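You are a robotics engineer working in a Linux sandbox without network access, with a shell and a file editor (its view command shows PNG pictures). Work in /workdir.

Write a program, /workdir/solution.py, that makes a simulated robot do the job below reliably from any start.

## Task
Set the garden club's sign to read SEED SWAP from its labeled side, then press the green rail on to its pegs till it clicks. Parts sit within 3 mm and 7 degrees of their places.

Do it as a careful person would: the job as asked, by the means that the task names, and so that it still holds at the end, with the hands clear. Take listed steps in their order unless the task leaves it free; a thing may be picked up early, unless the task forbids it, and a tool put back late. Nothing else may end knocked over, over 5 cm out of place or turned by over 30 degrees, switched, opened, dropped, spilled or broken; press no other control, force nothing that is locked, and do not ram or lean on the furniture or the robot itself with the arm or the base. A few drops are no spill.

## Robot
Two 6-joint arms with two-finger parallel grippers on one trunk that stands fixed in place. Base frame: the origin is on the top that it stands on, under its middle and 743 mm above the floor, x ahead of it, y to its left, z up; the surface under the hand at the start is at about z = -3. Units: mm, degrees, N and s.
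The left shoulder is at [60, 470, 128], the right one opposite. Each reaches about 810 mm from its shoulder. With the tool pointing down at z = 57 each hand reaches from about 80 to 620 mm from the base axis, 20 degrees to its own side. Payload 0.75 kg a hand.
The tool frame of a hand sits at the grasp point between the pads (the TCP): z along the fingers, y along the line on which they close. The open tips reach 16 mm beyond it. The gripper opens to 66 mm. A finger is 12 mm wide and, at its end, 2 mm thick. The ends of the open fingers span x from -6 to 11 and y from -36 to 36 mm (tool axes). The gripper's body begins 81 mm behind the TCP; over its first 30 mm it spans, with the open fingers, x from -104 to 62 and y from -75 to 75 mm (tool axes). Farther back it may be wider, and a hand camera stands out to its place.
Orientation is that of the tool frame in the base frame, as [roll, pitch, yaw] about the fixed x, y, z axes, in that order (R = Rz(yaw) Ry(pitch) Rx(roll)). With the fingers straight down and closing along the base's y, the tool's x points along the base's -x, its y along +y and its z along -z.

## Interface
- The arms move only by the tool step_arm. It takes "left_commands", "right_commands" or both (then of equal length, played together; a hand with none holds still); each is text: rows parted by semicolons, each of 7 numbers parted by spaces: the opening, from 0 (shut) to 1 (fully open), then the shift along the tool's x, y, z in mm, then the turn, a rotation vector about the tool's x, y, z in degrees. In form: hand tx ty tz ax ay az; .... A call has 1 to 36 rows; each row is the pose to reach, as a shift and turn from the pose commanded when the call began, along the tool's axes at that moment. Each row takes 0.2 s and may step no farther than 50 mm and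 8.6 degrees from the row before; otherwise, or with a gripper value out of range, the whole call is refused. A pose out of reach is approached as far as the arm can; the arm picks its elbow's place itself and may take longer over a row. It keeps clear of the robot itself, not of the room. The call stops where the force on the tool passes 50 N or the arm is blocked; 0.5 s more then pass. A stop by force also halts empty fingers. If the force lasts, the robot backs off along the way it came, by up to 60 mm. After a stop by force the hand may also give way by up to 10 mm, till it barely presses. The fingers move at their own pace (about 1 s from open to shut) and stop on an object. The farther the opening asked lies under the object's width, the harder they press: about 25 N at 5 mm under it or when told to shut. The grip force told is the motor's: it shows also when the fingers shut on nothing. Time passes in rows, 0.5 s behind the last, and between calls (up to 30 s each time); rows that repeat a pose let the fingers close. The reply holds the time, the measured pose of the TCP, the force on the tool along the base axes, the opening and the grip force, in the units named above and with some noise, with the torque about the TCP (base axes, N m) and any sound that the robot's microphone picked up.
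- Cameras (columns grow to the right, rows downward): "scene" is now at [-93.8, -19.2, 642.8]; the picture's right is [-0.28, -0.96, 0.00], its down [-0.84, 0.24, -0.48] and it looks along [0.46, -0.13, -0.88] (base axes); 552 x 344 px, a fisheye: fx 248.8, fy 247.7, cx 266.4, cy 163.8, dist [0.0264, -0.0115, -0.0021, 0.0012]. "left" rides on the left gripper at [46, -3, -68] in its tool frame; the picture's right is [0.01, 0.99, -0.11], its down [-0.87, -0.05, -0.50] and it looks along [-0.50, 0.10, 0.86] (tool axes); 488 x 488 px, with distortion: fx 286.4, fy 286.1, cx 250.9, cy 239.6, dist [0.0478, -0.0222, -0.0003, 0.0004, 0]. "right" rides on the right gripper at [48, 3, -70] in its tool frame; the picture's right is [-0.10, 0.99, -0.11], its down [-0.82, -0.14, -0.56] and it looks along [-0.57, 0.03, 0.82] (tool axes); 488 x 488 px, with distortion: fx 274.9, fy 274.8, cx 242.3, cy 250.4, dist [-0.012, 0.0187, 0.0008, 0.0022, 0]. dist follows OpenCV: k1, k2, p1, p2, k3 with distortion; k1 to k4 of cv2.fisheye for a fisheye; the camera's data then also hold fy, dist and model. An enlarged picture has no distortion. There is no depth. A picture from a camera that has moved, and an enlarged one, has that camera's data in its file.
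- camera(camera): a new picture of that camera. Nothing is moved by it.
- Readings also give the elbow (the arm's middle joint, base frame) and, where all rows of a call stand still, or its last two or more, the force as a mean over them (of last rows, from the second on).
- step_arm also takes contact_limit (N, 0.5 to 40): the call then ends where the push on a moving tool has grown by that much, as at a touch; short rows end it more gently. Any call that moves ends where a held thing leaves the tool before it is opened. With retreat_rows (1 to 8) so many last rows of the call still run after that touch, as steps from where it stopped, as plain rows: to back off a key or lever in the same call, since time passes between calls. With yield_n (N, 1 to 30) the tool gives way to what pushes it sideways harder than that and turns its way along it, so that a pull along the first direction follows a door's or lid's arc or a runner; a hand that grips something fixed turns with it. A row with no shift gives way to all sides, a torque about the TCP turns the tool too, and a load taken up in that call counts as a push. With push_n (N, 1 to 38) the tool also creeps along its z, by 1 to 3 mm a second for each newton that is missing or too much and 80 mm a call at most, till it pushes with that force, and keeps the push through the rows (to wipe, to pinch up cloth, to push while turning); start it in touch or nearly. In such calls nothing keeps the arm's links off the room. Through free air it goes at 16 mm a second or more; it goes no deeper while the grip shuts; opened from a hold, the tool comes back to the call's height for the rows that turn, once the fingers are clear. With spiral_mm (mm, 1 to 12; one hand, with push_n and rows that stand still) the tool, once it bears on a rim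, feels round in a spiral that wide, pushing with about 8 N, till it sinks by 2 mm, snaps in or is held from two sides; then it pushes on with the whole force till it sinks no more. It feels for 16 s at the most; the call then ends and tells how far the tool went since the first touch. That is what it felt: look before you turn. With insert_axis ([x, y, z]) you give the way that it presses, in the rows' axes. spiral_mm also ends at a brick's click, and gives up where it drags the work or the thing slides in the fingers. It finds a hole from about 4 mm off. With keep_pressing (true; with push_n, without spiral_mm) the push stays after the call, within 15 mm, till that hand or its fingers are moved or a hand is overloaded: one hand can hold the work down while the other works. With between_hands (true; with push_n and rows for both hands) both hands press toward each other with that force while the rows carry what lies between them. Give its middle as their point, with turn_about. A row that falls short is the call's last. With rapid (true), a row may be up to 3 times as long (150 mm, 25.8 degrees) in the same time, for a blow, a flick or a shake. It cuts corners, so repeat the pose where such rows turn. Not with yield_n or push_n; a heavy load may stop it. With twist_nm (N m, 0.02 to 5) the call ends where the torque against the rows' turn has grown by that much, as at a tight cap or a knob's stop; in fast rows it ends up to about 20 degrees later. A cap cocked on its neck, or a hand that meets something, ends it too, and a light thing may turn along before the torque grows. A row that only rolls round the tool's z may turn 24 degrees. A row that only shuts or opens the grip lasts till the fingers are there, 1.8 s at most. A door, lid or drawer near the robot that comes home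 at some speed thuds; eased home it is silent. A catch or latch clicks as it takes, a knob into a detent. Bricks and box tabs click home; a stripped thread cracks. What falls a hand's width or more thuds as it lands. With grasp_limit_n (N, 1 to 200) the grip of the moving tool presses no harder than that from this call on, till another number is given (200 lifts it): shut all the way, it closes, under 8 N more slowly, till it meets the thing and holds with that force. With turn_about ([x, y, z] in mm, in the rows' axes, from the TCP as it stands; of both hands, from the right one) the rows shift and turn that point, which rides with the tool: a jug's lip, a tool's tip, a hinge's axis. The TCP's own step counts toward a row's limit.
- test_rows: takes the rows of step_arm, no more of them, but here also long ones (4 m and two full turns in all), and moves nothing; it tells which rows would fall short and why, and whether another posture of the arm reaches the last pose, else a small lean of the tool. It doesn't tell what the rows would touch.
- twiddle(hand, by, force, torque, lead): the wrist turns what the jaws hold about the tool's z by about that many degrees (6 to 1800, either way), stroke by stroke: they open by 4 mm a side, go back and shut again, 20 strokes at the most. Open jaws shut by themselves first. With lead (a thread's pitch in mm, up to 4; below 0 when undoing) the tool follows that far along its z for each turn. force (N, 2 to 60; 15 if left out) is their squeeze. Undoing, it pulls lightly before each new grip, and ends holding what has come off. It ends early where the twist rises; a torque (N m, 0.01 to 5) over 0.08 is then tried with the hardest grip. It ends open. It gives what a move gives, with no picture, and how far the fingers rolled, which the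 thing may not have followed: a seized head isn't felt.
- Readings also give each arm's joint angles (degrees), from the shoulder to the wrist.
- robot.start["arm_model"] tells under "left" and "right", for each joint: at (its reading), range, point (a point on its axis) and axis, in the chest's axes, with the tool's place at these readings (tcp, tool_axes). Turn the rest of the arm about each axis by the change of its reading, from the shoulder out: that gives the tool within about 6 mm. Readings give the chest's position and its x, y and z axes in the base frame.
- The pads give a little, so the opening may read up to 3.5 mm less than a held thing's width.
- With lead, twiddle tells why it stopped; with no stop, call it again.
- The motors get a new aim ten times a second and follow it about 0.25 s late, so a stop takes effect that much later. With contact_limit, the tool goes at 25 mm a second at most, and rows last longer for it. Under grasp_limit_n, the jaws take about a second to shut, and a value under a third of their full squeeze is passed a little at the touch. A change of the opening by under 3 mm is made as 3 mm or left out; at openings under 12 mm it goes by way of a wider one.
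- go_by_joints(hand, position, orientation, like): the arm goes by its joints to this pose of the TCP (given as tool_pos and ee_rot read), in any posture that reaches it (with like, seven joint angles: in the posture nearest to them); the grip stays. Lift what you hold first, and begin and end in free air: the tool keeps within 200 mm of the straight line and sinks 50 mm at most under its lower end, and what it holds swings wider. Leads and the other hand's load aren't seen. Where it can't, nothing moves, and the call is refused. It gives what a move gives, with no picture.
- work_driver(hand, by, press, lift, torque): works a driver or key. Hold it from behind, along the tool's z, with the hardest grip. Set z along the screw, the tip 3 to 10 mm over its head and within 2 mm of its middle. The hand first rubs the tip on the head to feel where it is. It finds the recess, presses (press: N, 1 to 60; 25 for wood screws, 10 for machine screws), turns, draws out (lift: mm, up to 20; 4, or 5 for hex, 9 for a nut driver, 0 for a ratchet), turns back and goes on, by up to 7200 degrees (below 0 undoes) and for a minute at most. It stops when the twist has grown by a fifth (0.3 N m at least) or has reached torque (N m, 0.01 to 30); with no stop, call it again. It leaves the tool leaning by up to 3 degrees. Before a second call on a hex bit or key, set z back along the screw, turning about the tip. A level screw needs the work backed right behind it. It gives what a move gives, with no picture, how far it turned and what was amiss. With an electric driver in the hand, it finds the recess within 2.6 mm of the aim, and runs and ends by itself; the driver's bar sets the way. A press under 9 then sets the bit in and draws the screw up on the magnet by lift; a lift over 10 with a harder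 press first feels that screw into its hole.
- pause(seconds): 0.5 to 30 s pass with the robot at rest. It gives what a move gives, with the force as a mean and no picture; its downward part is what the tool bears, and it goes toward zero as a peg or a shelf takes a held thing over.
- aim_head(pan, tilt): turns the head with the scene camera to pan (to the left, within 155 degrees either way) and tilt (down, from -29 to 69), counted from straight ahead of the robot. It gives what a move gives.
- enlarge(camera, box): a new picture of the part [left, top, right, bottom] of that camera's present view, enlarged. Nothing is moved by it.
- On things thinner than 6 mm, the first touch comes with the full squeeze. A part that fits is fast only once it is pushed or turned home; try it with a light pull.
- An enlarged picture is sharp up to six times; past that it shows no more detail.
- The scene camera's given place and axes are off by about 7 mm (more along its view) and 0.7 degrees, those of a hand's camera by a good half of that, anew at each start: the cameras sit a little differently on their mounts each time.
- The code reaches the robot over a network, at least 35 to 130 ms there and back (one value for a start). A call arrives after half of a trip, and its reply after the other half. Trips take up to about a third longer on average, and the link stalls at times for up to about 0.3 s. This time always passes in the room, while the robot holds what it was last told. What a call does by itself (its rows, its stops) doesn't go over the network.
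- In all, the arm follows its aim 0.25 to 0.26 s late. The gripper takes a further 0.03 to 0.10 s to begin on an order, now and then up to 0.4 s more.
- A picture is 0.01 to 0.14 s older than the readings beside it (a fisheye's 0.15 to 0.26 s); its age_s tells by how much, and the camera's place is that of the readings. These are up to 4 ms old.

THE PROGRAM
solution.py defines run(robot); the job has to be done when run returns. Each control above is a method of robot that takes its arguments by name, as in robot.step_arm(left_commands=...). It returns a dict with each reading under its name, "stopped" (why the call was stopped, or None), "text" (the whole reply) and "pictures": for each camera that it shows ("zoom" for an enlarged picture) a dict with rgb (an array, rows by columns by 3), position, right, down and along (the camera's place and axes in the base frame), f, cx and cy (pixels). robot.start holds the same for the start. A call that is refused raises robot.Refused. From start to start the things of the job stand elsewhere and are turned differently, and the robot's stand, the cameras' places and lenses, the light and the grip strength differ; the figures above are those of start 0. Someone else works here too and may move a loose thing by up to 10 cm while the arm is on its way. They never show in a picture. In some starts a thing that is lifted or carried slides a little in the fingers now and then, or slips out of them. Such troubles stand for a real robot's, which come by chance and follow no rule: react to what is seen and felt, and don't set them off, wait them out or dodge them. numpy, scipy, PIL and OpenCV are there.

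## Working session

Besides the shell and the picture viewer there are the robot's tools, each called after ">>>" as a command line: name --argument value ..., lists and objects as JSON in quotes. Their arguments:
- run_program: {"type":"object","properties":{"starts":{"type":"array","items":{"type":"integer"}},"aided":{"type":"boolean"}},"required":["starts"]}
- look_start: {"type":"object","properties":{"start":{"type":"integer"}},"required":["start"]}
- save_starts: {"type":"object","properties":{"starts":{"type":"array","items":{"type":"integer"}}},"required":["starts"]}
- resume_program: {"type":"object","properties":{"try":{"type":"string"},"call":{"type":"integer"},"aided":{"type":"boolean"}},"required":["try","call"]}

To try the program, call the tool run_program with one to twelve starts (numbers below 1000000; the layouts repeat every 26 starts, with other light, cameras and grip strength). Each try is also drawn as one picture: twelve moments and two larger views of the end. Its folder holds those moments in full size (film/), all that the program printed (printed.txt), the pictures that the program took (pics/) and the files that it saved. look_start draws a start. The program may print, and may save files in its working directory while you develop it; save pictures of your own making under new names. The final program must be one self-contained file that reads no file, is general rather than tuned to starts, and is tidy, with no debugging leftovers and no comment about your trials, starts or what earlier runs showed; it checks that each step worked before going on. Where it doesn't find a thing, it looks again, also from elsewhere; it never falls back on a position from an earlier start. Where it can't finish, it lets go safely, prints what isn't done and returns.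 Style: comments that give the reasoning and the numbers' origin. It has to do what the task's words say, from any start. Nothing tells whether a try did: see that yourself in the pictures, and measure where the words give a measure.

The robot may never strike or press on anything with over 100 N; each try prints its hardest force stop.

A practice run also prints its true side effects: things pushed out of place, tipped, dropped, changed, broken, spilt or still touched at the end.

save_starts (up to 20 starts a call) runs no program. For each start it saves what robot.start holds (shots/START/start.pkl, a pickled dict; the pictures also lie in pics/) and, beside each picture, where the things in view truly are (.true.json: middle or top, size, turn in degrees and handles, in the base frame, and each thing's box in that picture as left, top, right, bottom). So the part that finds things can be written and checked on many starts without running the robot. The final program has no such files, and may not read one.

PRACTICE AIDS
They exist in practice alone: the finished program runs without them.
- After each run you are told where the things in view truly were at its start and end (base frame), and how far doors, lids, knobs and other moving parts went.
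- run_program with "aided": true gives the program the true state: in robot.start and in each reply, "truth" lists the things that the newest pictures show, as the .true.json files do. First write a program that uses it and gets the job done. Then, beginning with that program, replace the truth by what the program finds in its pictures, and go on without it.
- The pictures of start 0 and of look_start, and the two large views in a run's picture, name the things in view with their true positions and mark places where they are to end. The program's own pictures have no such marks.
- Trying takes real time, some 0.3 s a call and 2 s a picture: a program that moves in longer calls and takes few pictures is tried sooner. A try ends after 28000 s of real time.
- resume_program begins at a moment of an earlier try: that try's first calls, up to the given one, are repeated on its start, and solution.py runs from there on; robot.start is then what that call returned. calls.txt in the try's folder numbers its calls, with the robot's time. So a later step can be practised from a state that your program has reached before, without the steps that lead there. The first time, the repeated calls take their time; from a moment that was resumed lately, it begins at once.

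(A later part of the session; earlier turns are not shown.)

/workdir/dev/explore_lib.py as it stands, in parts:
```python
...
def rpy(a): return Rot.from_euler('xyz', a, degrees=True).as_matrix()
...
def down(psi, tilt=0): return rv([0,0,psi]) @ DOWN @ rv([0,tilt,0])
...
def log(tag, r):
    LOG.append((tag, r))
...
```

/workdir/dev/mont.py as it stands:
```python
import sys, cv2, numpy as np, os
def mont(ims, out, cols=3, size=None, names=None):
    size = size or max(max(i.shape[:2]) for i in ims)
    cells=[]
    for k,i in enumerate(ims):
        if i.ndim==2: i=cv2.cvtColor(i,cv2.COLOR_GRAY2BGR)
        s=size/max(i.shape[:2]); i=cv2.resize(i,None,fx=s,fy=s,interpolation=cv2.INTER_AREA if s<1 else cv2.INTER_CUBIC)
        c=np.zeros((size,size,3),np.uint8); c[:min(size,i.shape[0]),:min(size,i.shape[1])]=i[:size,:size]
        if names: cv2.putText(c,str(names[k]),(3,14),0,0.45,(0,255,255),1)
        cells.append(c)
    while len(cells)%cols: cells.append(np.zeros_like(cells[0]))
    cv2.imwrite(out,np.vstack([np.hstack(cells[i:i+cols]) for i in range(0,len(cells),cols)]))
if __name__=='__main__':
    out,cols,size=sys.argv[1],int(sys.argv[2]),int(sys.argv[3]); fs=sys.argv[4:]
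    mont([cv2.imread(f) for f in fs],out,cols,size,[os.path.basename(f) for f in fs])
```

```bash
cd /workdir && cut -c1-190 runs/004_start0/printed.txt; P=runs/004_start0/pics; F=$(ls $P/*.png | tail -n +4 | head -15); python3 dev/mont.py tmp/a.png 3 552 $(echo "$F" | head -6);  python3 dev/mont.py tmp/b.png 3 552 $(echo "$F" | tail -9)
```

```text
 right t=3.6 cmd=[ 250. -480.  300.] err=[ 0.4 -0.2 -3.1] rot=[ 0.9 -0.1 -0. ] f=[5.4 0.5 0.7] w=66.0 q=[ -3.3 -29.7   0.  104.5   0.2 105.7  -3.5] stop=None pics=[] real=2.3
 left t=6.6 cmd=[250. 480. 300.] err=[ 1.  -0.6 -0.4] rot=[-0.9 -0.4  0. ] f=[ 6.8 -0.2  4.3] w=66.0 q=[ -3.1 -29.7   0.  104.    0.2 105.9  -3.4] stop=None pics=[] real=2.1
 left t=11.8 cmd=[170. 260. 220.] err=[-1.1  2.9 -1.2] rot=[ 0.1 -0.2  0.2] f=[-2.7  5.1 -2.8] w=66.0 q=[ 62.5 -23.7   0.  115.2  -0.2  88.4 -33.4] stop=None pics=[] real=2.2
 left t=13.2 cmd=[172. 262. 140.] err=[ 0.  -0.7  2.9] rot=[-0.7 -0.6 -0.1] f=[-0.9 -0.9  3.9] w=66.0 q=[ 62.  -21.3   0.  128.1  -0.2  72.4 -34.1] stop=None pics=[] real=1.1
 left t=15.1 cmd=[160. 150. 140.] err=[ 0.5  1.4 -1.6] rot=[-0.2 -0.4 -0.1] f=[-2.3  7.5 -3.1] w=66.0 q=[ 72.7  -2.3   0.  110.2  -0.3  71.8 -23.4] stop=None pics=[] real=1.2
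 left t=16.6 cmd=[160. 150.  65.] err=[ 1.6 -2.2  4.7] rot=[-0.6 -0.4 -0.1] f=[ 0.2 -1.3  4.7] w=66.0 q=[ 72.7   3.5   0.  117.4  -0.3  58.3 -23.4] stop=None pics=[] real=1.0
 left t=18.4 cmd=[160. 150. 140.] err=[ 0.3  1.1 -6.8] rot=[ 0.8 -0.1 -0.1] f=[ 1.1 -0.8 -6.9] w=66.0 q=[ 72.7  -1.2   0.  110.   -0.3  72.1 -23.4] stop=None pics=[] real=1.0
 left t=21.7 cmd=[190. 200. 140.] err=[ 0.6 -2.3 -1.4] rot=[ 0.3 -0.1  0.3] f=[  4.1 -10.3  -0.2] w=66.0 q=[  64.5   -7.9    0.   116.3   -0.2   71.7 -121.2] stop=None pics=[] real=2.7
 left t=23.3 cmd=[170. 190.  70.] err=[ 2.9 -1.2  4.4] rot=[-0.5 -0.4  0.2] f=[ 0.4 -0.7  3.7] w=66.0 q=[  68.3   -2.8    0.   124.3   -0.3   57.9 -117.4] stop=None pics=[] real=1.2
 left t=25.0 cmd=[170. 190. 150.] err=[ 0.6  1.7 -6.2] rot=[0.8 0.1 0.3] f=[ 0.5 -1.2 -6.6] w=66.0 q=[  68.5   -8.3    0.   115.8   -0.3   73.2 -117.2] stop=None pics=[] real=1.4
 left t=26.6 cmd=[230. 290. 140.] err=[ 1.1 -1.7 -0.9] rot=[0.  0.1 0.2] f=[ 5.7 -6.3  1.6] w=66.0 q=[  46.7  -17.9    0.   125.9    0.    72.  -139.1] stop=None pics=[] real=1.1
 left t=30.1 cmd=[200. 200. 160.] err=[ 0.8  2.4 -0.2] rot=[ 0.1 -0.3 -0. ] f=[-1.8  4.2 -1.7] w=66.0 q=[ 62.4  -9.1   0.  113.4  -0.3  75.7 -33.6] stop=None pics=[] real=2.2
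 left t=32.0 cmd=[150.  70. 110.] err=[ 0.4  3.  -0.2] rot=[ 0.5 -0.4  0.1] f=[-3.3 10.4 -0.8] w=66.0 q=[ 77.4  12.9   0.   96.2  -0.4  71.4 -18.4] stop=None pics=[] real=1.6
hy left t=33.1 cmd=[152.  70. 110.] err=[-1.4  3.  -0.2] rot=[ 0.4 -0.3  0.1] f=[-2.1 10.   0. ] w=66.0 q=[ 77.3  12.9   0.   96.1  -0.4  71.4 -18.4] stop=None pics=[] real=0.8
hy left t=34.3 cmd=[154.  70. 110.] err=[-0.8  2.8 -0.3] rot=[ 0.4 -0.3  0.2] f=[-2.2 10.1 -0.3] w=66.0 q=[ 77.   13.    0.   95.9  -0.4  71.4 -18.7] stop=None pics=[] real=0.7
hy left t=35.5 cmd=[156.  70. 110.] err=[-1.   2.1 -0.2] rot=[ 0.3 -0.3  0.2] f=[-2.3 10.2 -1. ] w=66.0 q=[ 76.8  13.1   0.   95.8  -0.4  71.4 -18.9] stop=None pics=[] real=0.7
hy left t=36.7 cmd=[158.  70. 110.] err=[-1.   2.6 -0.3] rot=[ 0.3 -0.3  0.1] f=[-3.1  9.6 -0.6] w=66.0 q=[ 76.5  13.1   0.   95.8  -0.4  71.4 -19.3] stop=None pics=[] real=0.7
hy left t=37.9 cmd=[156.  70. 110.] err=[ 1.1  2.4 -0.3] rot=[ 0.3 -0.3  0.1] f=[-2.3  9.3 -0.5] w=66.0 q=[ 76.5  13.2   0.   95.7  -0.4  71.4 -19.3] stop=None pics=[] real=0.6
hy left t=39.0 cmd=[154.  70. 110.] err=[ 1.6  2.  -0.4] rot=[ 0.3 -0.3  0.1] f=[-1.2  9.1 -1.2] w=66.0 q=[ 76.7  13.2   0.   95.7  -0.4  71.4 -19.1] stop=None pics=[] real=0.7
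hy left t=40.2 cmd=[152.  70. 110.] err=[ 1.4  1.4 -0.3] rot=[ 0.3 -0.3  0.1] f=[-0.5  3.1  0.8] w=66.0 q=[ 77.   13.2   0.   95.7  -0.4  71.4 -18.8] stop=None pics=[] real=0.7
hy left t=41.4 cmd=[150.  70. 110.] err=[ 2.   1.2 -0.5] rot=[ 0.3 -0.3  0.1] f=[-1.1  3.3 -0.8] w=66.0 q=[ 77.2  13.2   0.   95.7  -0.4  71.4 -18.6] stop=None pics=[] real=0.7
hy left t=42.6 cmd=[148.  70. 110.] err=[ 1.9  0.7 -0.4] rot=[ 0.3 -0.3  0.1] f=[ 0.2  3.1 -0.8] w=66.0 q=[ 77.5  13.2   0.   95.7  -0.4  71.4 -18.3] stop=None pics=[] real=0.7
hy left t=43.8 cmd=[146.  70. 110.] err=[ 1.6  0.1 -0.4] rot=[ 0.3 -0.3  0.1] f=[ 1.2 -0.7  0.6] w=66.0 q=[ 77.8  13.2   0.   95.7  -0.4  71.4 -18. ] stop=None pics=[] real=0.7
hy left t=45.0 cmd=[144.  70. 110.] err=[ 1.9 -0.3 -0.3] rot=[ 0.3 -0.3  0.1] f=[ 0.4 -1.3  1.9] w=66.0 q=[ 78.1  13.2   0.   95.7  -0.4  71.4 -17.8] stop=None pics=[] real=0.8
hy left t=46.1 cmd=[142.  70. 110.] err=[ 2.2 -0.9 -0.3] rot=[ 0.3 -0.3  0.1] f=[ 1.  -6.1  2.6] w=66.0 q=[ 78.4  13.2   0.   95.7  -0.4  71.3 -17.5] stop=None pics=[] real=0.7
hy left t=47.3 cmd=[146.  70. 110.] err=[ 0.  -0.4 -0.3] rot=[ 0.3 -0.3  0.1] f=[-0.2  1.5  1.1] w=66.0 q=[ 78.1  13.2   0.   95.7  -0.4  71.3 -17.7] stop=None pics=[] real=0.7
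hy left t=48.5 cmd=[150.  70. 110.] err=[ 0.   0.3 -0.4] rot=[ 0.3 -0.3  0.2] f=[-0.9  3.3  0.5] w=66.0 q=[ 77.5  13.2   0.   95.7  -0.4  71.3 -18.2] stop=None pics=[] real=0.7
hy left t=49.7 cmd=[150.  72. 110.] err=[ 0.2 -1.7 -0.4] rot=[ 0.2 -0.3  0.2] f=[ 1.4 -5.6  2.8] w=66.0 q=[ 77.5  13.2   0.   95.7  -0.4  71.3 -18.3] stop=None pics=[] real=0.7
hy left t=50.9 cmd=[150.  74. 110.] err=[ 0.4 -1.2 -2.4] rot=[ 0.6 -0.3  0.2] f=[  2.5 -10.2   0.8] w=66.0 q=[ 77.4  13.2   0.   96.2  -0.4  71.3 -18.4] stop=None pics=[] real=0.7
hy left t=52.1 cmd=[150.  76. 110.] err=[ 0.6 -1.7 -4.6] rot=[ 0.9 -0.2  0.2] f=[  2.5 -12.    1.4] w=66.0 q=[ 77.3  13.2   0.   96.6  -0.4  71.1 -18.4] stop=None pics=[] real=0.7
hy left t=53.3 cmd=[150.  78. 110.] err=[ 0.9 -1.1 -6.2] rot=[ 1.  -0.2  0.2] f=[  2.7 -12.7  -0.7] w=66.0 q=[ 77.2  12.9   0.   97.2  -0.4  70.8 -18.5] stop=None pics=[] real=0.8
hy left t=54.5 cmd=[150.  76. 110.] err=[ 0.9  0.9 -6.2] rot=[ 1.  -0.2  0.2] f=[ 1.7 -4.7 -1.9] w=66.0 q=[ 77.2  12.9   0.   97.2  -0.4  70.8 -18.5] stop=None pics=[] real=0.6
hy left t=55.6 cmd=[150.  74. 110.] err=[ 1.2  1.5 -4.7] rot=[ 0.8 -0.3  0.2] f=[-0.2  5.2 -3.9] w=66.0 q=[ 77.2  12.9   0.   97.   -0.4  70.8 -18.5] stop=None pics=[] real=0.6
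hy left t=56.8 cmd=[150.  72. 110.] err=[ 1.4  2.  -2.8] rot=[ 0.5 -0.3  0.2] f=[-1.1  5.9 -3. ] w=66.0 q=[ 77.2  12.9   0.   96.6  -0.4  71.  -18.5] stop=None pics=[] real=0.7
hy left t=58.0 cmd=[150.  70. 110.] err=[ 1.8  1.6 -0.2] rot=[ 0.1 -0.4  0.2] f=[-2.3  9.8 -2.4] w=66.0 q=[ 77.2  12.9   0.   96.   -0.4  71.1 -18.5] stop=None pics=[] real=0.6
hy left t=59.2 cmd=[150.  68. 110.] err=[ 1.5  1.4 -0.4] rot=[ 0.1 -0.4  0.1] f=[-2.1  9.9 -2.3] w=66.0 q=[ 77.3  13.3   0.   95.6  -0.4  71.2 -18.4] stop=None pics=[] real=0.6
hy left t=60.4 cmd=[150.  66. 110.] err=[1.5 1.4 0.1] rot=[ 0.1 -0.4  0.1] f=[-1.  10.5 -2.3] w=66.0 q=[ 77.4  13.6   0.   95.   -0.4  71.4 -18.4] stop=None pics=[] real=0.7
hy left t=61.5 cmd=[150.  64. 110.] err=[ 1.4  2.1 -0.1] rot=[ 0.1 -0.4  0.1] f=[-1.6 10.5 -2.3] w=66.0 q=[ 77.4  13.9   0.   94.7  -0.4  71.5 -18.3] stop=None pics=[] real=0.7
hy left t=62.7 cmd=[150.  62. 110.] err=[1.8 1.5 0.4] rot=[ 0.1 -0.4  0.1] f=[-1.8 10.5 -1.1] w=66.0 q=[ 77.5  14.3   0.   93.9  -0.4  71.8 -18.3] stop=None pics=[] real=0.7
hy left t=63.9 cmd=[150.  66. 110.] err=[ 1.7 -1.6 -0.5] rot=[ 0.3 -0.3  0.1] f=[ 0.9 -6.5  1.2] w=66.0 q=[ 77.5  14.3   0.   94.1  -0.4  71.8 -18.3] stop=None pics=[] real=0.7
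hy left t=65.0 cmd=[150.  70. 110.] err=[ 0.6 -1.3 -5.3] rot=[ 1.  -0.2  0.1] f=[  2.9 -13.6  -0.2] w=66.0 q=[ 77.5  14.3   0.   95.1  -0.4  71.6 -18.3] stop=None pics=[] real=0.8
hy left t=66.2 cmd=[150.   70.  113.2] err=[ 0.6 -0.9 -7. ] rot=[ 0.9 -0.2  0.1] f=[ 1.9 -8.9 -4. ] w=66.0 q=[ 77.5  14.1   0.   95.1  -0.4  71.7 -18.3] stop=None pics=[] real=0.7
hy left t=67.4 cmd=[150.   70.  116.4] err=[ 0.2  0.6 -9.4] rot=[ 1.3 -0.1  0.1] f=[ 0.3 -3.5 -5.3] w=66.0 q=[ 77.5  14.    0.   95.1  -0.4  72.2 -18.3] stop=None pics=[] real=0.7
hy left t=68.6 cmd=[150.   70.  119.6] err=[  0.1   1.8 -10. ] rot=[ 1.5 -0.1  0.2] f=[ 1.2 -1.4 -6.5] w=66.0 q=[ 77.5  13.7   0.   94.9  -0.4  72.8 -18.3] stop=None pics=[] real=0.8
hy left t=69.7 cmd=[150.   70.  122.8] err=[  0.3   1.  -10.4] rot=[ 1.5 -0.1  0.2] f=[-0.1 -1.6 -6.9] w=66.0 q=[ 77.5  13.7   0.   94.4  -0.4  73.3 -18.3] stop=None pics=[] real=2.5
hy left t=70.9 cmd=[150.   70.  119.6] err=[ 0.4  0.3 -7.1] rot=[ 1.3 -0.1  0.2] f=[ 0.9 -7.2 -1.5] w=66.0 q=[ 77.5  13.7   0.   94.4  -0.4  73.2 -18.3] stop=None pics=[] real=0.7
hy left t=72.1 cmd=[150.   70.  116.4] err=[ 0.7 -1.4 -4.2] rot=[ 0.8 -0.3  0.2] f=[  1.3 -11.5   1.1] w=66.0 q=[ 77.5  13.7   0.   94.4  -0.4  72.7 -18.3] stop=None pics=[] real=0.8
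hy left t=73.3 cmd=[150.   70.  113.2] err=[ 0.5 -0.8 -3.3] rot=[ 0.7 -0.3  0.2] f=[  1.9 -10.5   1.1] w=66.0 q=[ 77.5  13.7   0.   94.9  -0.4  72.1 -18.3] stop=None pics=[] real=0.7
hy left t=74.5 cmd=[150.  70. 110.] err=[ 0.5 -0.6 -2.7] rot=[ 0.6 -0.3  0.2] f=[ 2.4 -8.5  1.2] w=66.0 q=[ 77.5  13.7   0.   95.4  -0.4  71.4 -18.3] stop=None pics=[] real=0.8
hy left t=75.7 cmd=[150.   70.  106.8] err=[ 0.6 -0.6 -1.3] rot=[ 0.4 -0.3  0.1] f=[ 1.4 -6.   1.7] w=66.0 q=[ 77.5  13.7   0.   95.8  -0.4  70.8 -18.3] stop=None pics=[] real=0.8
hy left t=76.9 cmd=[150.   70.  103.6] err=[ 0.5 -1.2  1.2] rot=[ 0.1 -0.4  0.1] f=[ 1.  -5.2  3.7] w=66.0 q=[ 77.5  13.7   0.   95.9  -0.4  70.4 -18.3] stop=None pics=[] real=0.8
hy left t=78.0 cmd=[150.   70.  100.4] err=[ 1.  -1.2  2.4] rot=[-0.  -0.4  0.2] f=[ 0.2 -2.2  4.9] w=66.0 q=[ 77.4  13.7   0.   96.4  -0.4  69.8 -18.3] stop=None pics=[] real=0.8
hy left t=79.2 cmd=[150.   70.   97.2] err=[ 1.  -1.   3.4] rot=[-0.3 -0.5  0.2] f=[ 0.7 -1.7  3.8] w=66.0 q=[ 77.4  13.7   0.   96.8  -0.4  69.2 -18.3] stop=None pics=[] real=0.7
hy left t=80.4 cmd=[150.   70.  103.6] err=[ 0.5  0.8 -3. ] rot=[ 0.3 -0.3  0.2] f=[-1.   4.6 -2.3] w=66.0 q=[ 77.4  13.7   0.   96.8  -0.4  69.7 -18.3] stop=None pics=[] real=0.8
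hy left t=81.6 cmd=[150.  70. 110.] err=[ 0.3  1.5 -5.7] rot=[ 0.8 -0.2  0.2] f=[-1.7  3.3 -4.7] w=66.0 q=[ 77.4  13.7   0.   96.1  -0.4  71.  -18.3] stop=None pics=[] real=0.7
```

View /workdir/tmp/a.png

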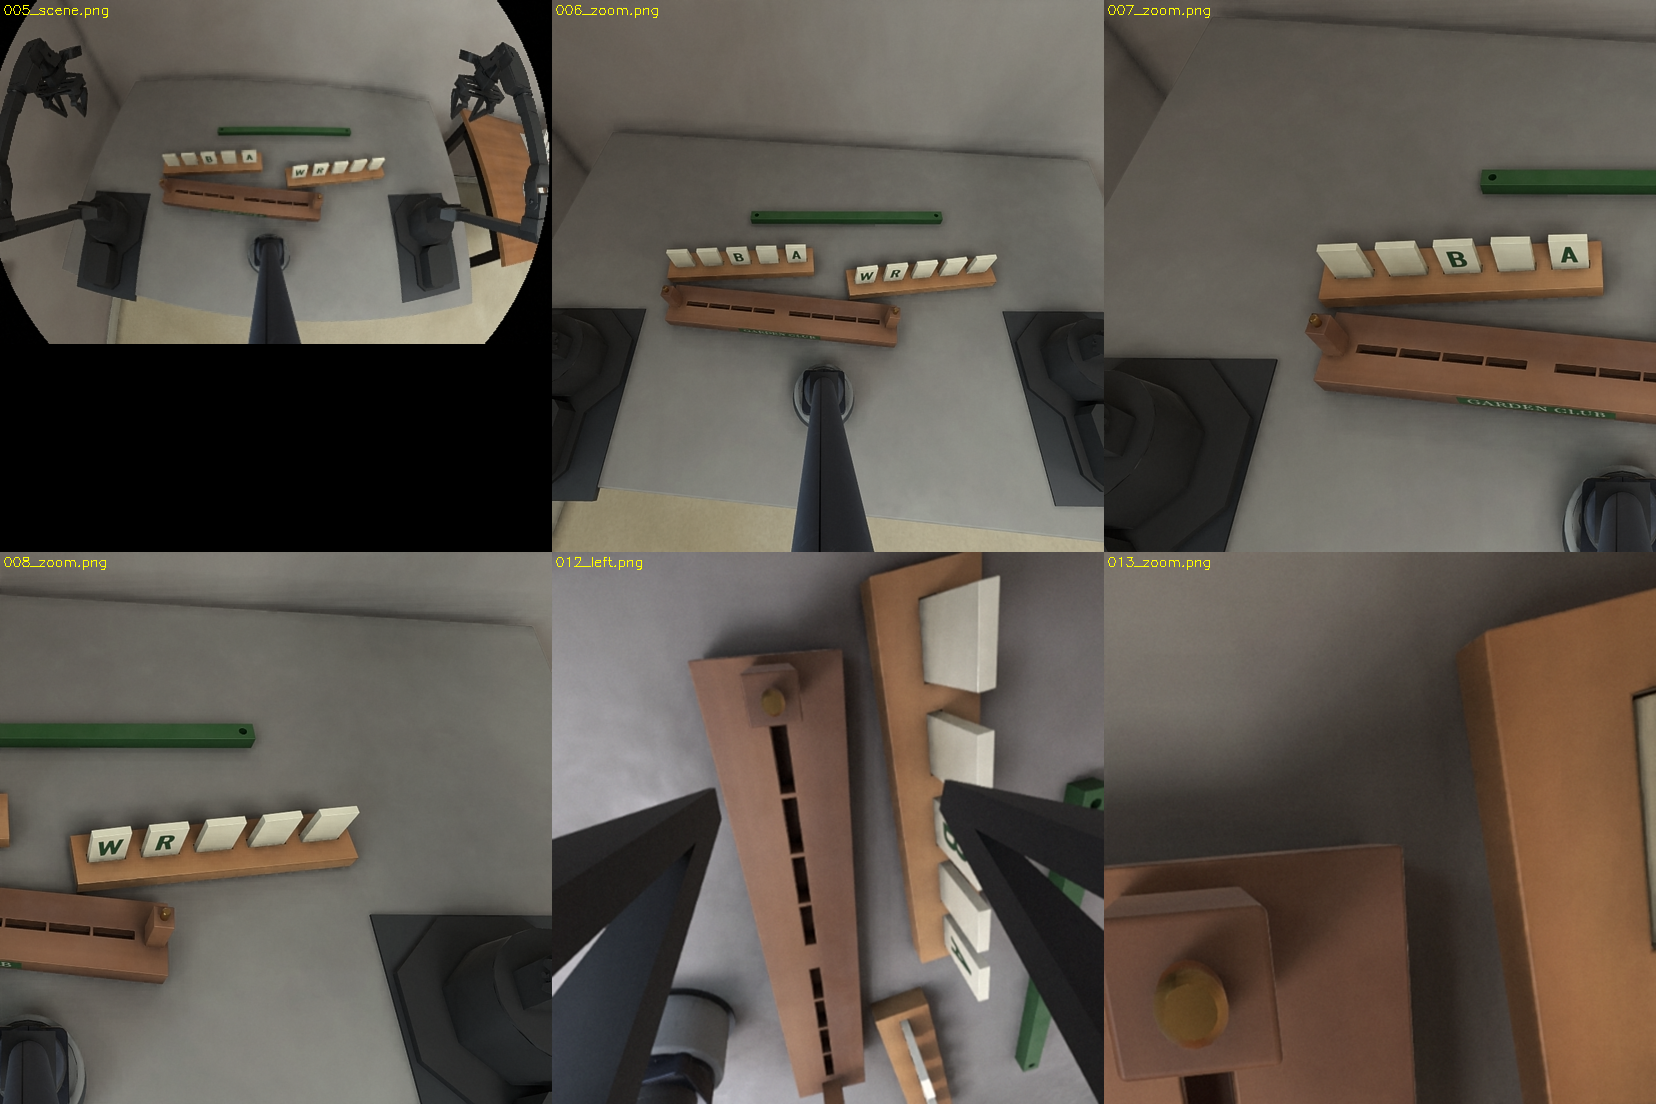

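View /workdir/tmp/b.png

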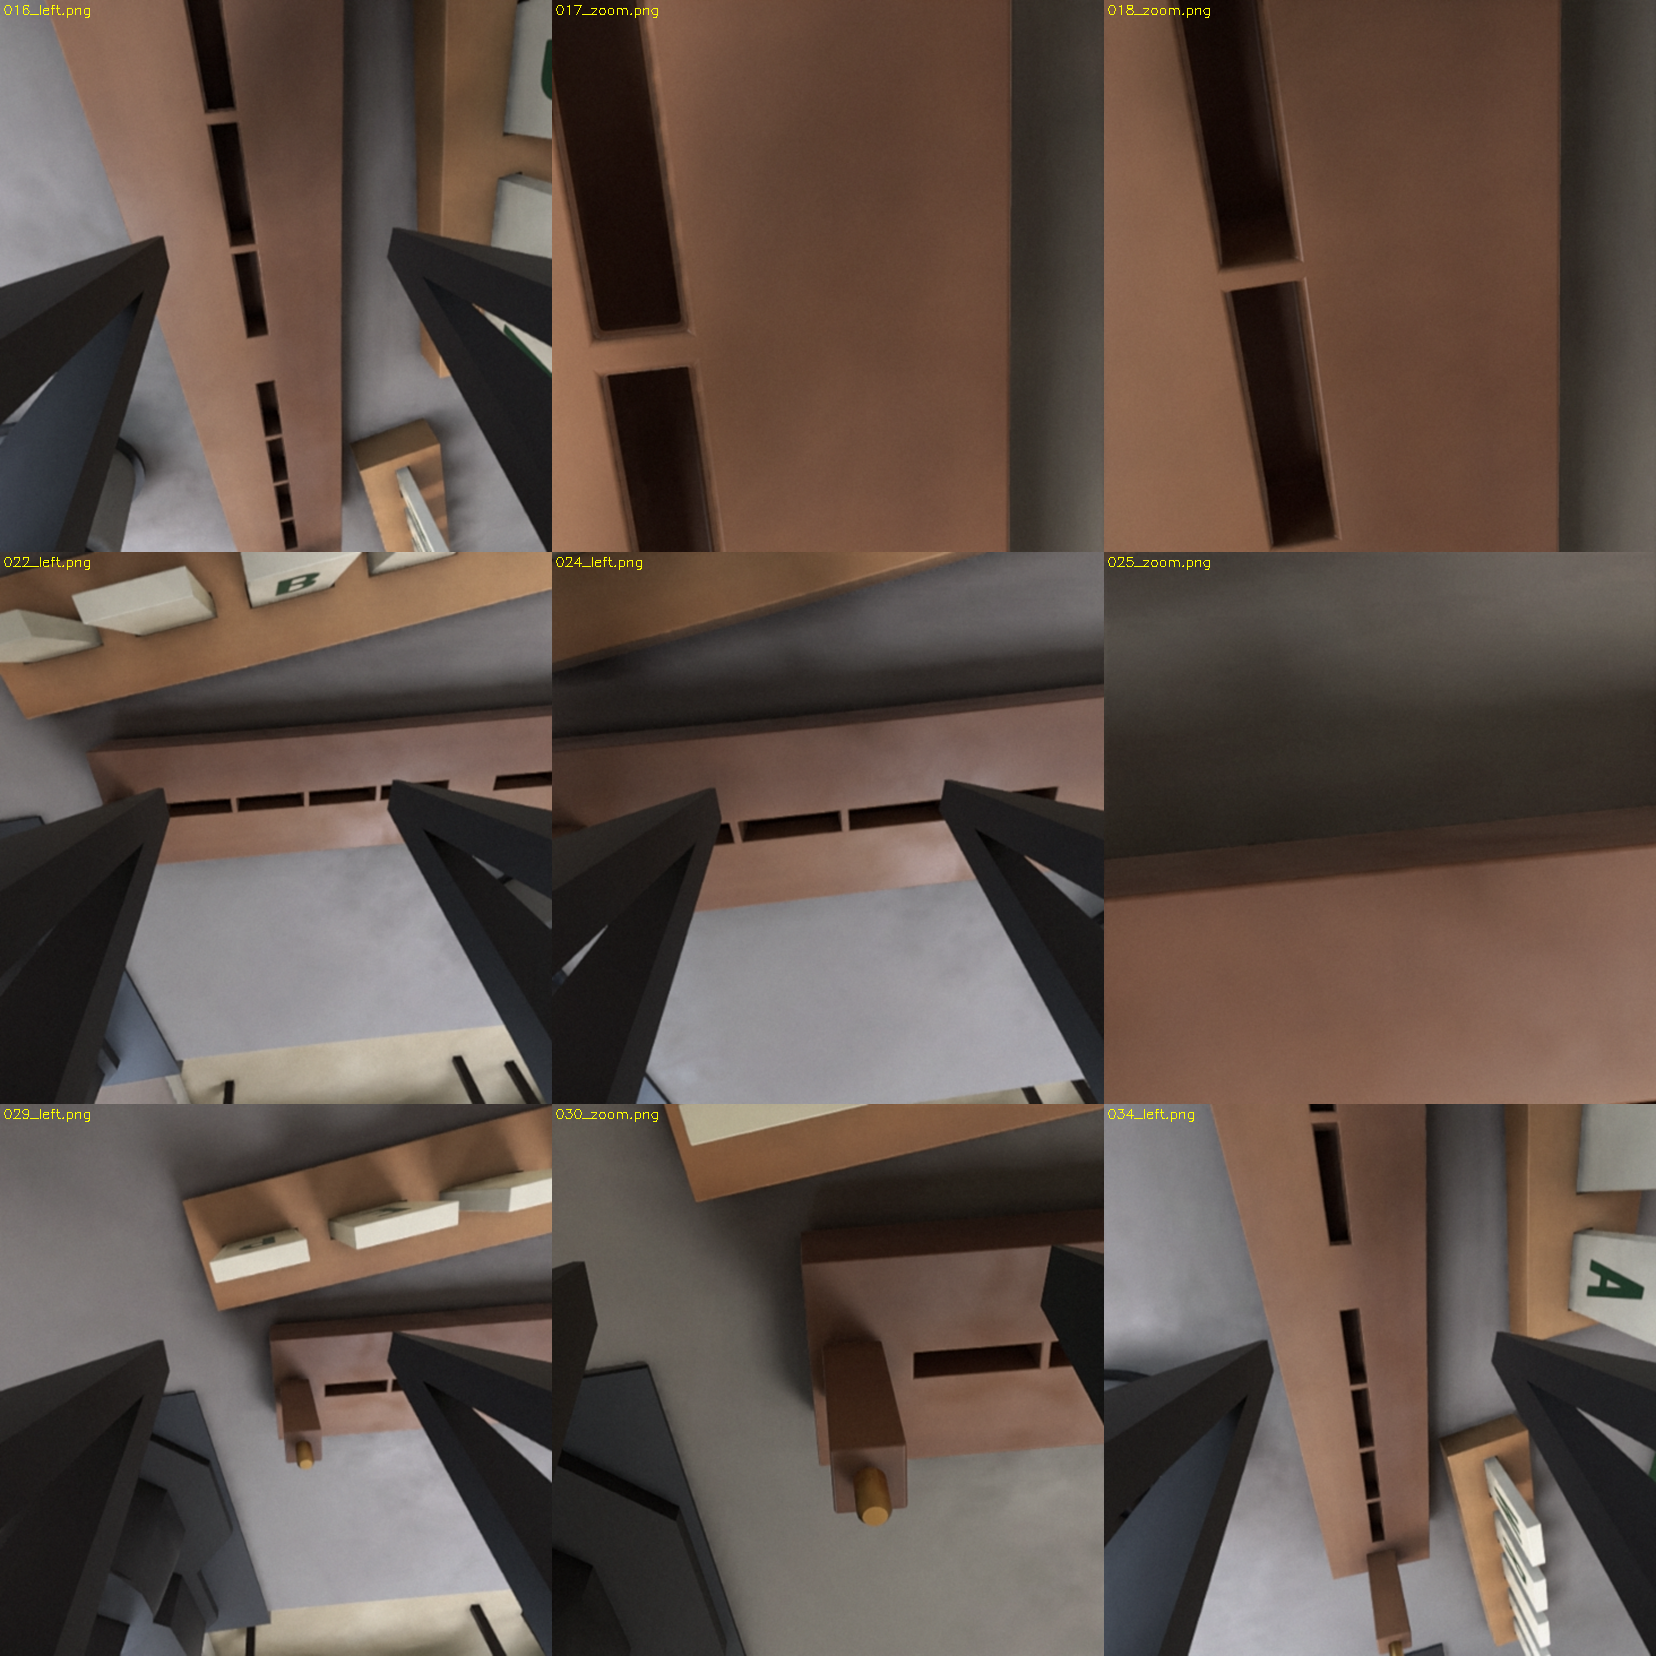

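```bash
cd /workdir && cat > dev/an1.py <<'EOF'
import pickle,re,numpy as np
from explore_lib import *
np.set_printoptions(precision=2,suppress=True,linewidth=200)
LOG=pickle.load(open('../runs/004_start0/log.pkl','rb'))
st=LOG[0][1]
class Kin:
    def __init__(s,st,name):
        m=st['arm_model'][name]; u=[0,1,3,4,5,6]
        C=np.array(st['chest axes']).T; c=np.array(st['chest position'])
        s.q0=np.radians(np.array(m['at'])[u]); s.P=np.array(m['point'])[u]@C.T+c; s.A=np.array(m['axis'])[u]@C.T
        s.A/=np.linalg.norm(s.A,axis=1)[:,None]
        s.p=C@m['tcp']+c; s.R=Rot.from_matrix(C@np.array(m['tool_axes']).T).as_matrix()
    def fk(s,q):
        R=np.eye(3);t=np.zeros(3);A=[];P=[]
        for a,p,d in zip(s.A,s.P,q-s.q0):
            A.append(R@a);P.append(R@p+t)
            r=cv2.Rodrigues(a*d)[0]; t=R@(p-r@p)+t; R=R@r
        p=R@s.p+t;A=np.array(A)
        return p,R@s.R,np.vstack([np.cross(A,p-np.array(P)).T,A.T])
    def ik(s,p,R,q):
        q=q.copy()
        for i in range(20):
            pp,RR,J=s.fk(q); q+=np.linalg.solve(J,np.r_[p-pp,Rot.from_matrix(R@RR.T).as_rotvec()])
        return q
if __name__=='__main__':
    K=Kin(st,'left')
    lines=[l for l in open('../runs/004_start0/printed.txt') if ' left t=' in l]
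    mv={r['time']:r for t,r in LOG if t in('move','hy')}
    psis=[None,-96,-96,-96,-96,-96,-186,-186,-186,-186]+[-96]*100
    D=[];T=[]
    for l,psi in zip(lines,psis):
        if psi is None: continue
        t=float(re.search(r't=([\d.]+)',l)[1]); c=np.array(re.search(r'cmd=\[(.*?)\]',l)[1].split(),float); r=mv[t]
        q=np.radians(np.array(r['left_joint angles'])[[0,1,3,4,5,6]])
        p,R,J=K.fk(q); q2=K.ik(np.array(r['left_tool_pos']),rpy(r['left_ee_rot']),q)
        qc=K.ik(c,down(psi),q); tau=J.T@np.r_[np.array(r['left_wrist_force'])/1000,r['left_wrist_torque']]
        print(t,p-r['left_tool_pos'],np.degrees(qc-q2),tau)
        D.append(qc-q2);T.append(tau)
    D=np.array(D);T=np.array(T)
    for j in range(6):
        a=np.polyfit(D[10:,j],T[10:,j],1);print(j,a,np.std(np.polyval(a,D[10:,j])-T[10:,j]))
EOF
cd dev && python3 an1.py; python3 -c "
import pickle
L=pickle.load(open('../runs/004_start0/log.pkl','rb'))
for t,r in L[3:7]: print(t,[k for k in r], repr(r['text'][:300]), {c:{k:v for k,v in p.items() if k!='rgb'} for c,p in r['pictures'].items()})
print(L[4][1]['truth'][:2])
"
```

```text
11.8 [-0.08 -0.4   0.25] [-0.1   0.61 -0.7   0.22  0.13 -0.3 ] [ 0.    0.45  2.35 -0.05  1.47 -0.  ]
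13.2 [-0.31  0.09 -0.18] [-0.29  0.68  0.02  0.26  0.19 -0.26] [ 0.27 -0.58 -0.9   0.17  0.25  0.02]
15.1 [-0.15 -0.11 -0.21] [-0.02  0.34 -0.72  0.3   0.72 -0.01] [-0.    0.64  2.86  0.05  1.25 -0.02]
16.6 [-0.16 -0.35  0.3 ] [ 0.02  0.48  0.42  0.26 -0.15 -0.02] [ 0.08 -1.33 -1.35  0.08  0.06 -0.01]
18.4 [ 0.09  0.07 -0.43] [-0.08 -0.69 -0.56  0.33  0.51 -0.09] [-0.28  1.98  1.29 -0.13 -0.57  0.01]
21.7 [ 0.01 -0.2   0.29] [-0.25 -0.65  0.4   0.25  0.04 -0.63] [ 0.23  0.29 -3.09  0.11 -2.1   0.  ]
23.3 [-0.18  0.1  -0.34] [ 0.29  0.5   0.4   0.25 -0.22 -0.04] [-0.05 -0.84 -0.91  0.02  0.16  0.02]
25.0 [-0.01  0.05 -0.29] [ 0.1  -0.61 -0.6   0.2   0.41 -0.26] [ 0.03  1.69  1.19 -0.01 -0.59 -0.04]
26.6 [ 0.18 -0.2   0.24] [-0.03 -0.5   0.25 -0.07  0.17 -0.21] [ 0.04  0.01 -2.63 -0.04 -1.38  0.  ]
30.1 [ 0.13  0.28 -0.  ] [ 0.14  0.37 -0.43  0.32  0.14  0.06] [-0.1   0.39  1.76 -0.12  0.93 -0.01]
32.0 [-0.28  0.2  -0.59] [-0.07  0.26 -0.41  0.47 -0.22 -0.32] [0.33 0.8  3.74 0.32 2.44 0.04]
33.1 [ 0.33 -0.15 -0.1 ] [-0.3   0.39 -0.6   0.43 -0.07 -0.54] [-0.16  0.43  3.28  0.09  2.29  0.08]
34.3 [ 0.03 -0.45  0.27] [-0.22  0.32 -0.53  0.44 -0.08 -0.56] [-0.14  0.5   3.34  0.12  2.26  0.07]
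35.5 [-0.27  0.1  -0.05] [-0.25  0.28 -0.44  0.4  -0.02 -0.58] [-0.08  0.71  3.49  0.1   2.19  0.03]
36.7 [-0.19  0.11  0.05] [-0.24  0.36 -0.58  0.4   0.04 -0.47] [0.26 0.56 3.29 0.24 2.14 0.04]
37.9 [-0.17 -0.17 -0.17] [ 0.04  0.24 -0.41  0.4  -0.02 -0.19] [0.   0.47 3.07 0.12 2.   0.01]
39.0 [-0.06 -0.1  -0.07] [ 0.1   0.14 -0.29  0.4  -0.04 -0.13] [-0.41  0.82  3.21 -0.09  1.98  0.02]
40.2 [ 0.05  0.   -0.17] [ 0.05  0.05 -0.14  0.4  -0.1  -0.18] [-0.09 -0.02  0.95  0.06  0.88 -0.  ]
41.4 [ 0.06 -0.12  0.03] [ 0.12 -0.02 -0.08  0.4  -0.09 -0.1 ] [ 0.14  0.63  1.49  0.1   0.92 -0.01]
42.6 [ 0.07 -0.1  -0.07] [ 0.1  -0.09  0.05  0.4  -0.15 -0.13] [-0.39  0.39  1.12 -0.07  0.61  0.03]
43.8 [ 0.28  0.04 -0.07] [ 0.04 -0.19  0.19  0.4  -0.19 -0.19] [-0.42 -0.16 -0.34 -0.14 -0.08 -0.  ]
45.0 [-0.12 -0.02 -0.17] [ 0.07 -0.26  0.31  0.4  -0.25 -0.16] [-0.08 -0.51 -0.64  0.07  0.03  0.03]
46.1 [-0.45 -0.2  -0.17] [ 0.09 -0.38  0.48  0.4  -0.3  -0.13] [ 0.11 -0.85 -2.24  0.13 -0.91 -0.  ]
47.3 [-0.15 -0.26 -0.17] [-0.2  -0.21  0.24  0.4  -0.22 -0.42] [-0.1  -0.26  0.3   0.09  0.47  0.05]
48.5 [ 0.04 -0.04 -0.07] [-0.18 -0.09  0.05  0.4  -0.15 -0.5 ] [ 0.02 -0.06  0.96  0.14  0.77  0.04]
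49.7 [-0.16 -0.04 -0.07] [-0.19 -0.39  0.48  0.37 -0.19 -0.51] [-0.09 -0.98 -2.23  0.07 -0.87  0.04]
50.9 [-0.23  0.16 -0.53] [-0.17 -0.69  0.5   0.4  -0.32 -0.5 ] [-0.15 -0.25 -3.07  0.09 -1.8   0.08]
52.1 [-0.04  0.18 -0.29] [-0.16 -1.11  0.66  0.4  -0.37 -0.49] [ 0.05 -0.53 -3.76  0.14 -2.12  0.05]
53.3 [-0.1  -0.32  0.49] [-0.12 -1.18  0.43  0.44 -0.16 -0.46] [ 0.04  0.32 -3.39  0.17 -2.25  0.04]
54.5 [-0.1  -0.32  0.49] [-0.05 -0.84 -0.06  0.44 -0.02 -0.4 ] [-0.3   0.7  -0.92 -0.04 -0.94  0.06]
55.6 [-0.16  0.05 -0.03] [-0.01 -0.51 -0.22  0.47  0.04 -0.36] [-0.4   1.39  2.33 -0.11  0.71  0.01]
56.8 [-0.05  0.19  0.03] [ 0.04 -0.12 -0.4   0.47  0.14 -0.32] [-0.13  1.03  2.33  0.04  0.88  0.03]
58.0 [ 0.17 -0.12  0.39] [ 0.09  0.21 -0.35  0.43  0.17 -0.25] [0.01 0.87 3.38 0.08 1.72 0.  ]
59.2 [ 0.12  0.36 -0.29] [ 0.05  0.18 -0.34  0.43  0.19 -0.19] [-0.1   0.81  3.34  0.07  1.7   0.03]
60.4 [-0.07 -0.05  0.03] [ 0.05  0.21 -0.29  0.43  0.11 -0.19] [-0.56  0.84  3.44 -0.17  1.79  0.  ]
61.5 [ 0.27  0.18 -0.45] [ 0.05  0.33 -0.5   0.43  0.2  -0.18] [-0.32  0.8   3.44 -0.08  1.77  0.  ]
62.7 [-0.19 -0.25  0.13] [ 0.09  0.24 -0.27  0.43  0.06 -0.15] [-0.23  0.36  3.15 -0.    1.84  0.  ]
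63.9 [-0.32 -0.15  0.03] [-0.   -0.49  0.62  0.4  -0.32 -0.23] [ 0.22 -0.46 -2.11  0.15 -1.15  0.01]
65.0 [-0.19 -0.07 -0.09] [-0.16 -1.15  0.59  0.43 -0.36 -0.4 ] [ 0.03  0.04 -3.82  0.11 -2.49  0.04]
66.2 [-0.25 -0.21 -0.15] [-0.13 -1.12  0.2   0.4   0.09 -0.36] [-0.02  1.13 -1.91  0.14 -2.14  0.06]
67.4 [-0.21 -0.05 -0.2 ] [-0.15 -1.23 -0.12  0.43  0.12 -0.39] [ 0.18  1.75  0.1   0.16 -1.06  0.02]
68.6 [-0.32 -0.31  0.36] [-0.12 -1.18 -0.32  0.39  0.04 -0.44] [-0.39  2.27  0.98 -0.04 -0.71  0.04]
69.7 [-0.33 -0.32  0.05] [-0.11 -1.34 -0.17  0.39  0.05 -0.43] [ 0.14  2.51  1.2   0.2  -0.63  0.04]
70.9 [-0.36  0.04 -0.06] [-0.14 -1.14  0.22  0.43 -0.31 -0.46] [ 0.26  0.86 -1.34  0.23 -1.09  0.02]
72.1 [-0.28  0.04  0.21] [-0.16 -0.95  0.53  0.46 -0.27 -0.5 ] [ 0.46 -0.28 -3.33  0.33 -1.95  0.06]
73.3 [-0.19 -0.1   0.02] [-0.16 -0.73  0.39  0.43 -0.26 -0.49] [ 0.15 -0.37 -3.18  0.16 -1.85  0.04]
74.5 [-0.23 -0.15  0.13] [-0.13 -0.6   0.33  0.4  -0.23 -0.46] [-0.21 -0.34 -2.63  0.   -1.43  0.02]
75.7 [-0.33 -0.16 -0.05] [-0.14 -0.38  0.29  0.44 -0.19 -0.38] [-0.03 -0.57 -2.06  0.04 -0.96  0.01]
76.9 [-0.05 -0.41  0.16] [-0.17 -0.13  0.43  0.44 -0.27 -0.41] [ 0.06 -1.33 -2.32  0.08 -0.75  0.01]
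78.0 [ 0.03  0.27 -0.31] [-0.08 -0.01  0.5   0.4  -0.37 -0.42] [ 0.04 -1.76 -1.74  0.12 -0.13  0.08]
79.2 [ 0.02  0.1  -0.07] [-0.09  0.23  0.36  0.44 -0.24 -0.45] [-0.15 -1.25 -1.26  0.06 -0.    0.02]
80.4 [ 0.14  0.   -0.07] [-0.09 -0.19 -0.33  0.4   0.33 -0.43] [-0.11  0.76  1.77  0.12  0.63  0.09]
81.6 [ 0.17  0.12 -0.31] [-0.08 -0.56 -0.35  0.37  0.18 -0.4 ] [0.34 1.68 2.07 0.3  0.38 0.04]
0 [-35.69  -0.1 ] 0.2152564160378685
1 [-20.29   0.2 ] 0.8857645820501376
2 [-352.15    0.41] 0.8194327128398319
3 [-8.13  0.15] 0.11194277067017622
4 [238.07   0.51] 1.2751648100609307
5 [-6.64 -0.01] 0.01878883159840098
head ['stopped', 'text', 'time', 'left_tool_pos', 'left_ee_rot', 'left_wrist_force', 'left_wrist_torque', 'left_gripper_width', 'left_gripper_force', 'left_joint angles', 'left_elbow', 'right_tool_pos', 'right_ee_rot', 'right_wrist_force', 'right_wrist_torque', 'right_gripper_width', 'right_gripper_force', 'right_joint angles', 'right_elbow', 'chest position', 'chest axes', 'head pan, tilt', 'truth', 'pictures'] 'time: 8.0\nleft_tool_pos: [251.0, 479.4, 299.6]\nleft_ee_rot: [-179.8, -0.2, 179.7]\nleft_wrist_force: [6.7, 0.0, 4.7]\nleft_wrist_torque: [-0.03, -0.32, 0.0]\nleft_gripper_width: 66.0\nleft_gripper_force: 0.0\nleft_joint angles: [-3.1, -29.7, 0.0, 104.0, 0.2, 105.9, -3.4]\nleft_elbow: [-37.1, 465.0, 417.9]' {}
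S ['stopped', 'text', 'taken', 'truth', 'pictures'] 'taken' {'scene': {'position': array([-8.930e+01,  1.000e-01,  6.444e+02]), 'right': array([ 0.0013, -1.    ,  0.    ]), 'down': array([-0.8661, -0.0011, -0.4998]), 'along': array([ 4.998e-01,  6.000e-04, -8.661e-01]), 'f': 248.8, 'cx': 266.4, 'cy': 163.8, 'fy': 247.7, 'dist': array([ 0.0264, -0.0115, -0.0021,  0.0012]), 'model': 'fisheye', 'age_s': 0.177}}
Sz ['stopped', 'text', '1.39 times; it has an f, cx and cy of its own', 'truth', 'pictures'] '1.39 times; it has an f, cx and cy of its own' {'zoom': {'position': array([-8.930e+01,  1.000e-01,  6.444e+02]), 'right': array([ 0.0013, -1.    ,  0.    ]), 'down': array([-0.8661, -0.0011, -0.4998]), 'along': array([ 4.998e-01,  6.000e-04, -8.661e-01]), 'f': 345.9, 'cx': 267.4, 'cy': 263.6, 'age_s': 0.184}}
Sz ['stopped', 'text', '2.70 times; it has an f, cx and cy of its own', 'truth', 'pictures'] '2.70 times; it has an f, cx and cy of its own' {'zoom': {'position': array([-8.930e+01,  1.000e-01,  6.444e+02]), 'right': array([ 0.0013, -1.    ,  0.    ]), 'down': array([-0.8661, -0.0011, -0.4998]), 'along': array([ 4.998e-01,  6.000e-04, -8.661e-01]), 'f': 671.4, 'cx': 510.0, 'cy': 271.6, 'age_s': 0.191}}
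[{'name': 'sign stand', 'centre': [150.0, 81.0, 46.0], 'size': [443.0, 76.0, 98.0], 'yaw': -96.0, 'tilt': 0, 'foot_top_z': [-3.0, 95.0]}, {'name': 'letter p tile', 'centre': [261.0, 293.0, 40.0], 'size': [40.0, 8.0, 67.0], 'yaw': 93.0, 'tilt': 0, 'foot_top_z': [6.0, 73.0]}]
```

```bash
cd /workdir/dev && cat > an2.py <<'EOF'
import pickle,numpy as np,cv2
from explore_lib import *
from mont import mont
np.set_printoptions(precision=2,suppress=True,linewidth=200)
ims=[];names=[]
for s in range(16):
    st=pickle.load(open(f'../shots/{s}/start.pkl','rb'))
    for h in ('left','right'):
        p=st['pictures'][h]; R=rpy(st[h+'_ee_rot']); t=np.array(st[h+'_tool_pos'])
        c=R.T@(p['position']-t); C=R.T@np.array([p['right'],p['down'],p['along']]).T
        N=np.array([[0,1,0],[-.866,0,-.5],[-.5,0,.866]]).T
        print(s,h,c,Rot.from_matrix(N.T@C).as_rotvec(degrees=True),p['f'],p['cx'],p['cy'],p['rgb'].shape, st[h+'_tool_pos'],st[h+'_ee_rot'])
        K=np.array([[p['f'],0,p['cx']],[0,p['fy'],p['cy']],[0,0,1]])
        K2=np.array([[280,0,244],[0,280,244],[0,0,1.]])
        m1,m2=cv2.initUndistortRectifyMap(K,p['dist'],N.T@C,K2,(488,488),cv2.CV_32FC1)
        im=cv2.remap(p['rgb'][...,::-1].copy(),m1,m2,cv2.INTER_LINEAR)
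        for y in(-33,33):
            for x in (-6,6):
                v=N.T@(np.array([x,y,16])-c); cv2.circle(im,tuple(int(k) for k in (K2@v/v[2])[:2]),3,(0,0,255),-1)
        ims.append(im);names.append(f'{s}{h}')
mont(ims[:16],'../tmp/a.png',4,380,names)
EOF
python3 an2.py
```

```text
0 left [ 46.48  -3.42 -67.06] [-0.05  5.49  2.59] 286.4 250.9 239.6 (488, 488, 3) [311.1, 167.3, 271.7] [179.3, -0.6, 179.7]
0 right [ 48.02   3.6  -70.45] [-4.74  2.29  8.01] 274.9 242.3 250.4 (488, 488, 3) [338.4, -97.2, 219.6] [-179.3, -0.6, -179.8]
1 left [ 46.67  -7.69 -68.03] [-9.52 -1.29 -1.05] 286.2 246.0 247.4 (488, 488, 3) [331.3, 119.6, 217.8] [179.2, -0.6, 179.7]
1 right [ 47.38   0.1  -69.28] [-3.27 -1.18  4.59] 268.8 246.8 239.8 (488, 488, 3) [317.0, -154.4, 218.9] [-179.3, -0.4, -179.7]
2 left [ 53.24  -0.76 -71.07] [-4.02  5.04 -4.57] 277.1 238.8 251.6 (488, 488, 3) [346.4, 63.0, 211.8] [179.1, -0.6, 179.7]
2 right [ 47.56   1.9  -70.85] [-0.31 -2.72 -3.06] 313.8 244.5 249.6 (488, 488, 3) [356.9, -214.9, 213.3] [-179.4, -0.7, -179.7]
3 left [ 48.78  -4.61 -67.36] [-2.78 -1.08 -4.7 ] 269.7 247.6 240.4 (488, 488, 3) [350.9, 26.5, 211.7] [179.2, -0.6, 179.7]
3 right [ 51.65   9.07 -68.03] [-9.49 -0.12  4.86] 251.1 244.6 239.8 (488, 488, 3) [301.2, -184.9, 294.5] [-179.5, -0.5, -179.7]
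4 left [ 48.48   1.41 -67.75] [-8.67  0.4  -4.46] 300.1 258.6 241.2 (488, 488, 3) [287.8, 8.8, 216.8] [179.1, -0.4, 179.7]
4 right [ 55.53   8.95 -70.62] [-3.28 -2.13  5.73] 273.5 250.0 242.8 (488, 488, 3) [301.5, -290.0, 277.9] [-179.4, -0.7, -179.8]
5 left [ 53.32  -1.21 -69.67] [-3.62  5.39 -2.97] 316.7 242.5 250.1 (488, 488, 3) [323.2, 140.3, 213.0] [179.2, -0.6, 179.8]
5 right [ 49.73   9.   -68.39] [-4.89  0.39  3.96] 276.0 241.3 240.6 (488, 488, 3) [270.2, -99.8, 265.9] [-179.2, -0.4, -179.7]
6 left [ 55.64  -5.56 -70.58] [-3.12  3.65  0.76] 305.2 242.0 237.7 (488, 488, 3) [292.3, 299.6, 310.8] [179.4, -0.6, 180.0]
6 right [ 51.99   3.78 -69.92] [-9.4   1.83 -0.32] 304.7 247.6 240.7 (488, 488, 3) [288.9, -4.4, 215.1] [-179.1, -0.5, -179.8]
7 left [ 47.46  -4.27 -67.37] [-3.46 -1.62  1.  ] 310.3 235.3 240.8 (488, 488, 3) [288.1, -0.2, 214.7] [179.0, -0.5, 179.7]
7 right [ 48.94   6.75 -69.78] [-3.85 -5.06 -2.92] 289.2 251.6 258.4 (488, 488, 3) [317.9, -271.0, 238.8] [-179.4, -0.7, -179.9]
8 left [ 45.2   -8.23 -65.03] [-9.6   3.7  -6.36] 324.1 239.7 229.4 (488, 488, 3) [395.6, 470.4, 237.6] [179.8, -0.9, 179.8]
8 right [ 48.22   7.34 -70.73] [-9.37 -0.9   5.94] 310.5 256.3 239.6 (488, 488, 3) [345.5, -459.6, 242.9] [180.0, -0.8, 179.8]
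9 left [ 47.37  -9.07 -66.61] [-5.2  -1.31 -0.73] 290.3 244.1 239.6 (488, 488, 3) [316.3, 156.0, 262.0] [179.4, -0.6, 179.8]
9 right [ 49.24  -1.8  -70.07] [-0.56  1.02  2.02] 330.3 236.3 248.5 (488, 488, 3) [332.8, -116.6, 215.5] [-179.3, -0.6, -179.7]
10 left [ 54.93  -1.57 -68.55] [-8.44  0.14  3.11] 313.9 243.3 249.4 (488, 488, 3) [355.4, 218.6, 214.4] [179.4, -0.7, 179.8]
10 right [ 53.14  -0.47 -73.04] [-8.4  -4.85  1.95] 265.6 235.0 231.2 (488, 488, 3) [281.3, -64.7, 267.5] [-179.1, -0.5, -179.7]
11 left [ 57.    -3.86 -70.65] [-3.29  4.78 -0.5 ] 296.0 240.5 246.0 (488, 488, 3) [289.2, 203.6, 271.1] [179.4, -0.5, 179.8]
11 right [ 48.04   2.67 -69.86] [-7.38 -4.98  3.56] 309.5 234.4 242.7 (488, 488, 3) [330.3, -121.0, 213.5] [-179.2, -0.7, -179.7]
12 left [ 52.45 -10.07 -71.39] [-3.01 -2.34 -8.63] 314.9 246.5 230.1 (488, 488, 3) [340.4, 91.2, 238.9] [179.2, -0.5, 179.6]
12 right [ 55.02   3.9  -72.78] [-9.54 -4.91  4.26] 336.9 255.2 243.2 (488, 488, 3) [267.0, -108.4, 274.5] [-179.3, -0.5, -179.8]
13 left [ 53.77   1.26 -66.71] [-9.32  2.49 -2.16] 288.1 250.2 232.9 (488, 488, 3) [287.6, 22.6, 216.2] [179.1, -0.4, 179.8]
13 right [ 49.91  -2.   -67.27] [-5.18 -4.94 -1.65] 261.1 239.7 246.2 (488, 488, 3) [313.6, -276.7, 291.2] [-179.5, -0.6, -179.9]
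14 left [ 47.67  -9.34 -69.29] [-1.42 -1.95 -7.48] 291.2 246.0 257.9 (488, 488, 3) [404.0, 355.9, 239.7] [179.7, -0.8, -180.0]
14 right [ 45.98   9.65 -66.56] [-7.82 -2.4  -0.97] 284.2 245.9 238.9 (488, 488, 3) [349.2, -52.7, 216.6] [-179.2, -0.6, -179.9]
15 left [ 47.38  -0.1  -69.58] [-0.5   3.05 -1.33] 339.5 243.3 229.4 (488, 488, 3) [314.3, 162.2, 289.7] [179.3, -0.4, 179.7]
15 right [ 50.14   8.44 -67.47] [-7.34 -3.6  -2.8 ] 313.7 244.9 239.2 (488, 488, 3) [337.2, -103.4, 244.1] [-179.3, -0.5, -179.7]
```

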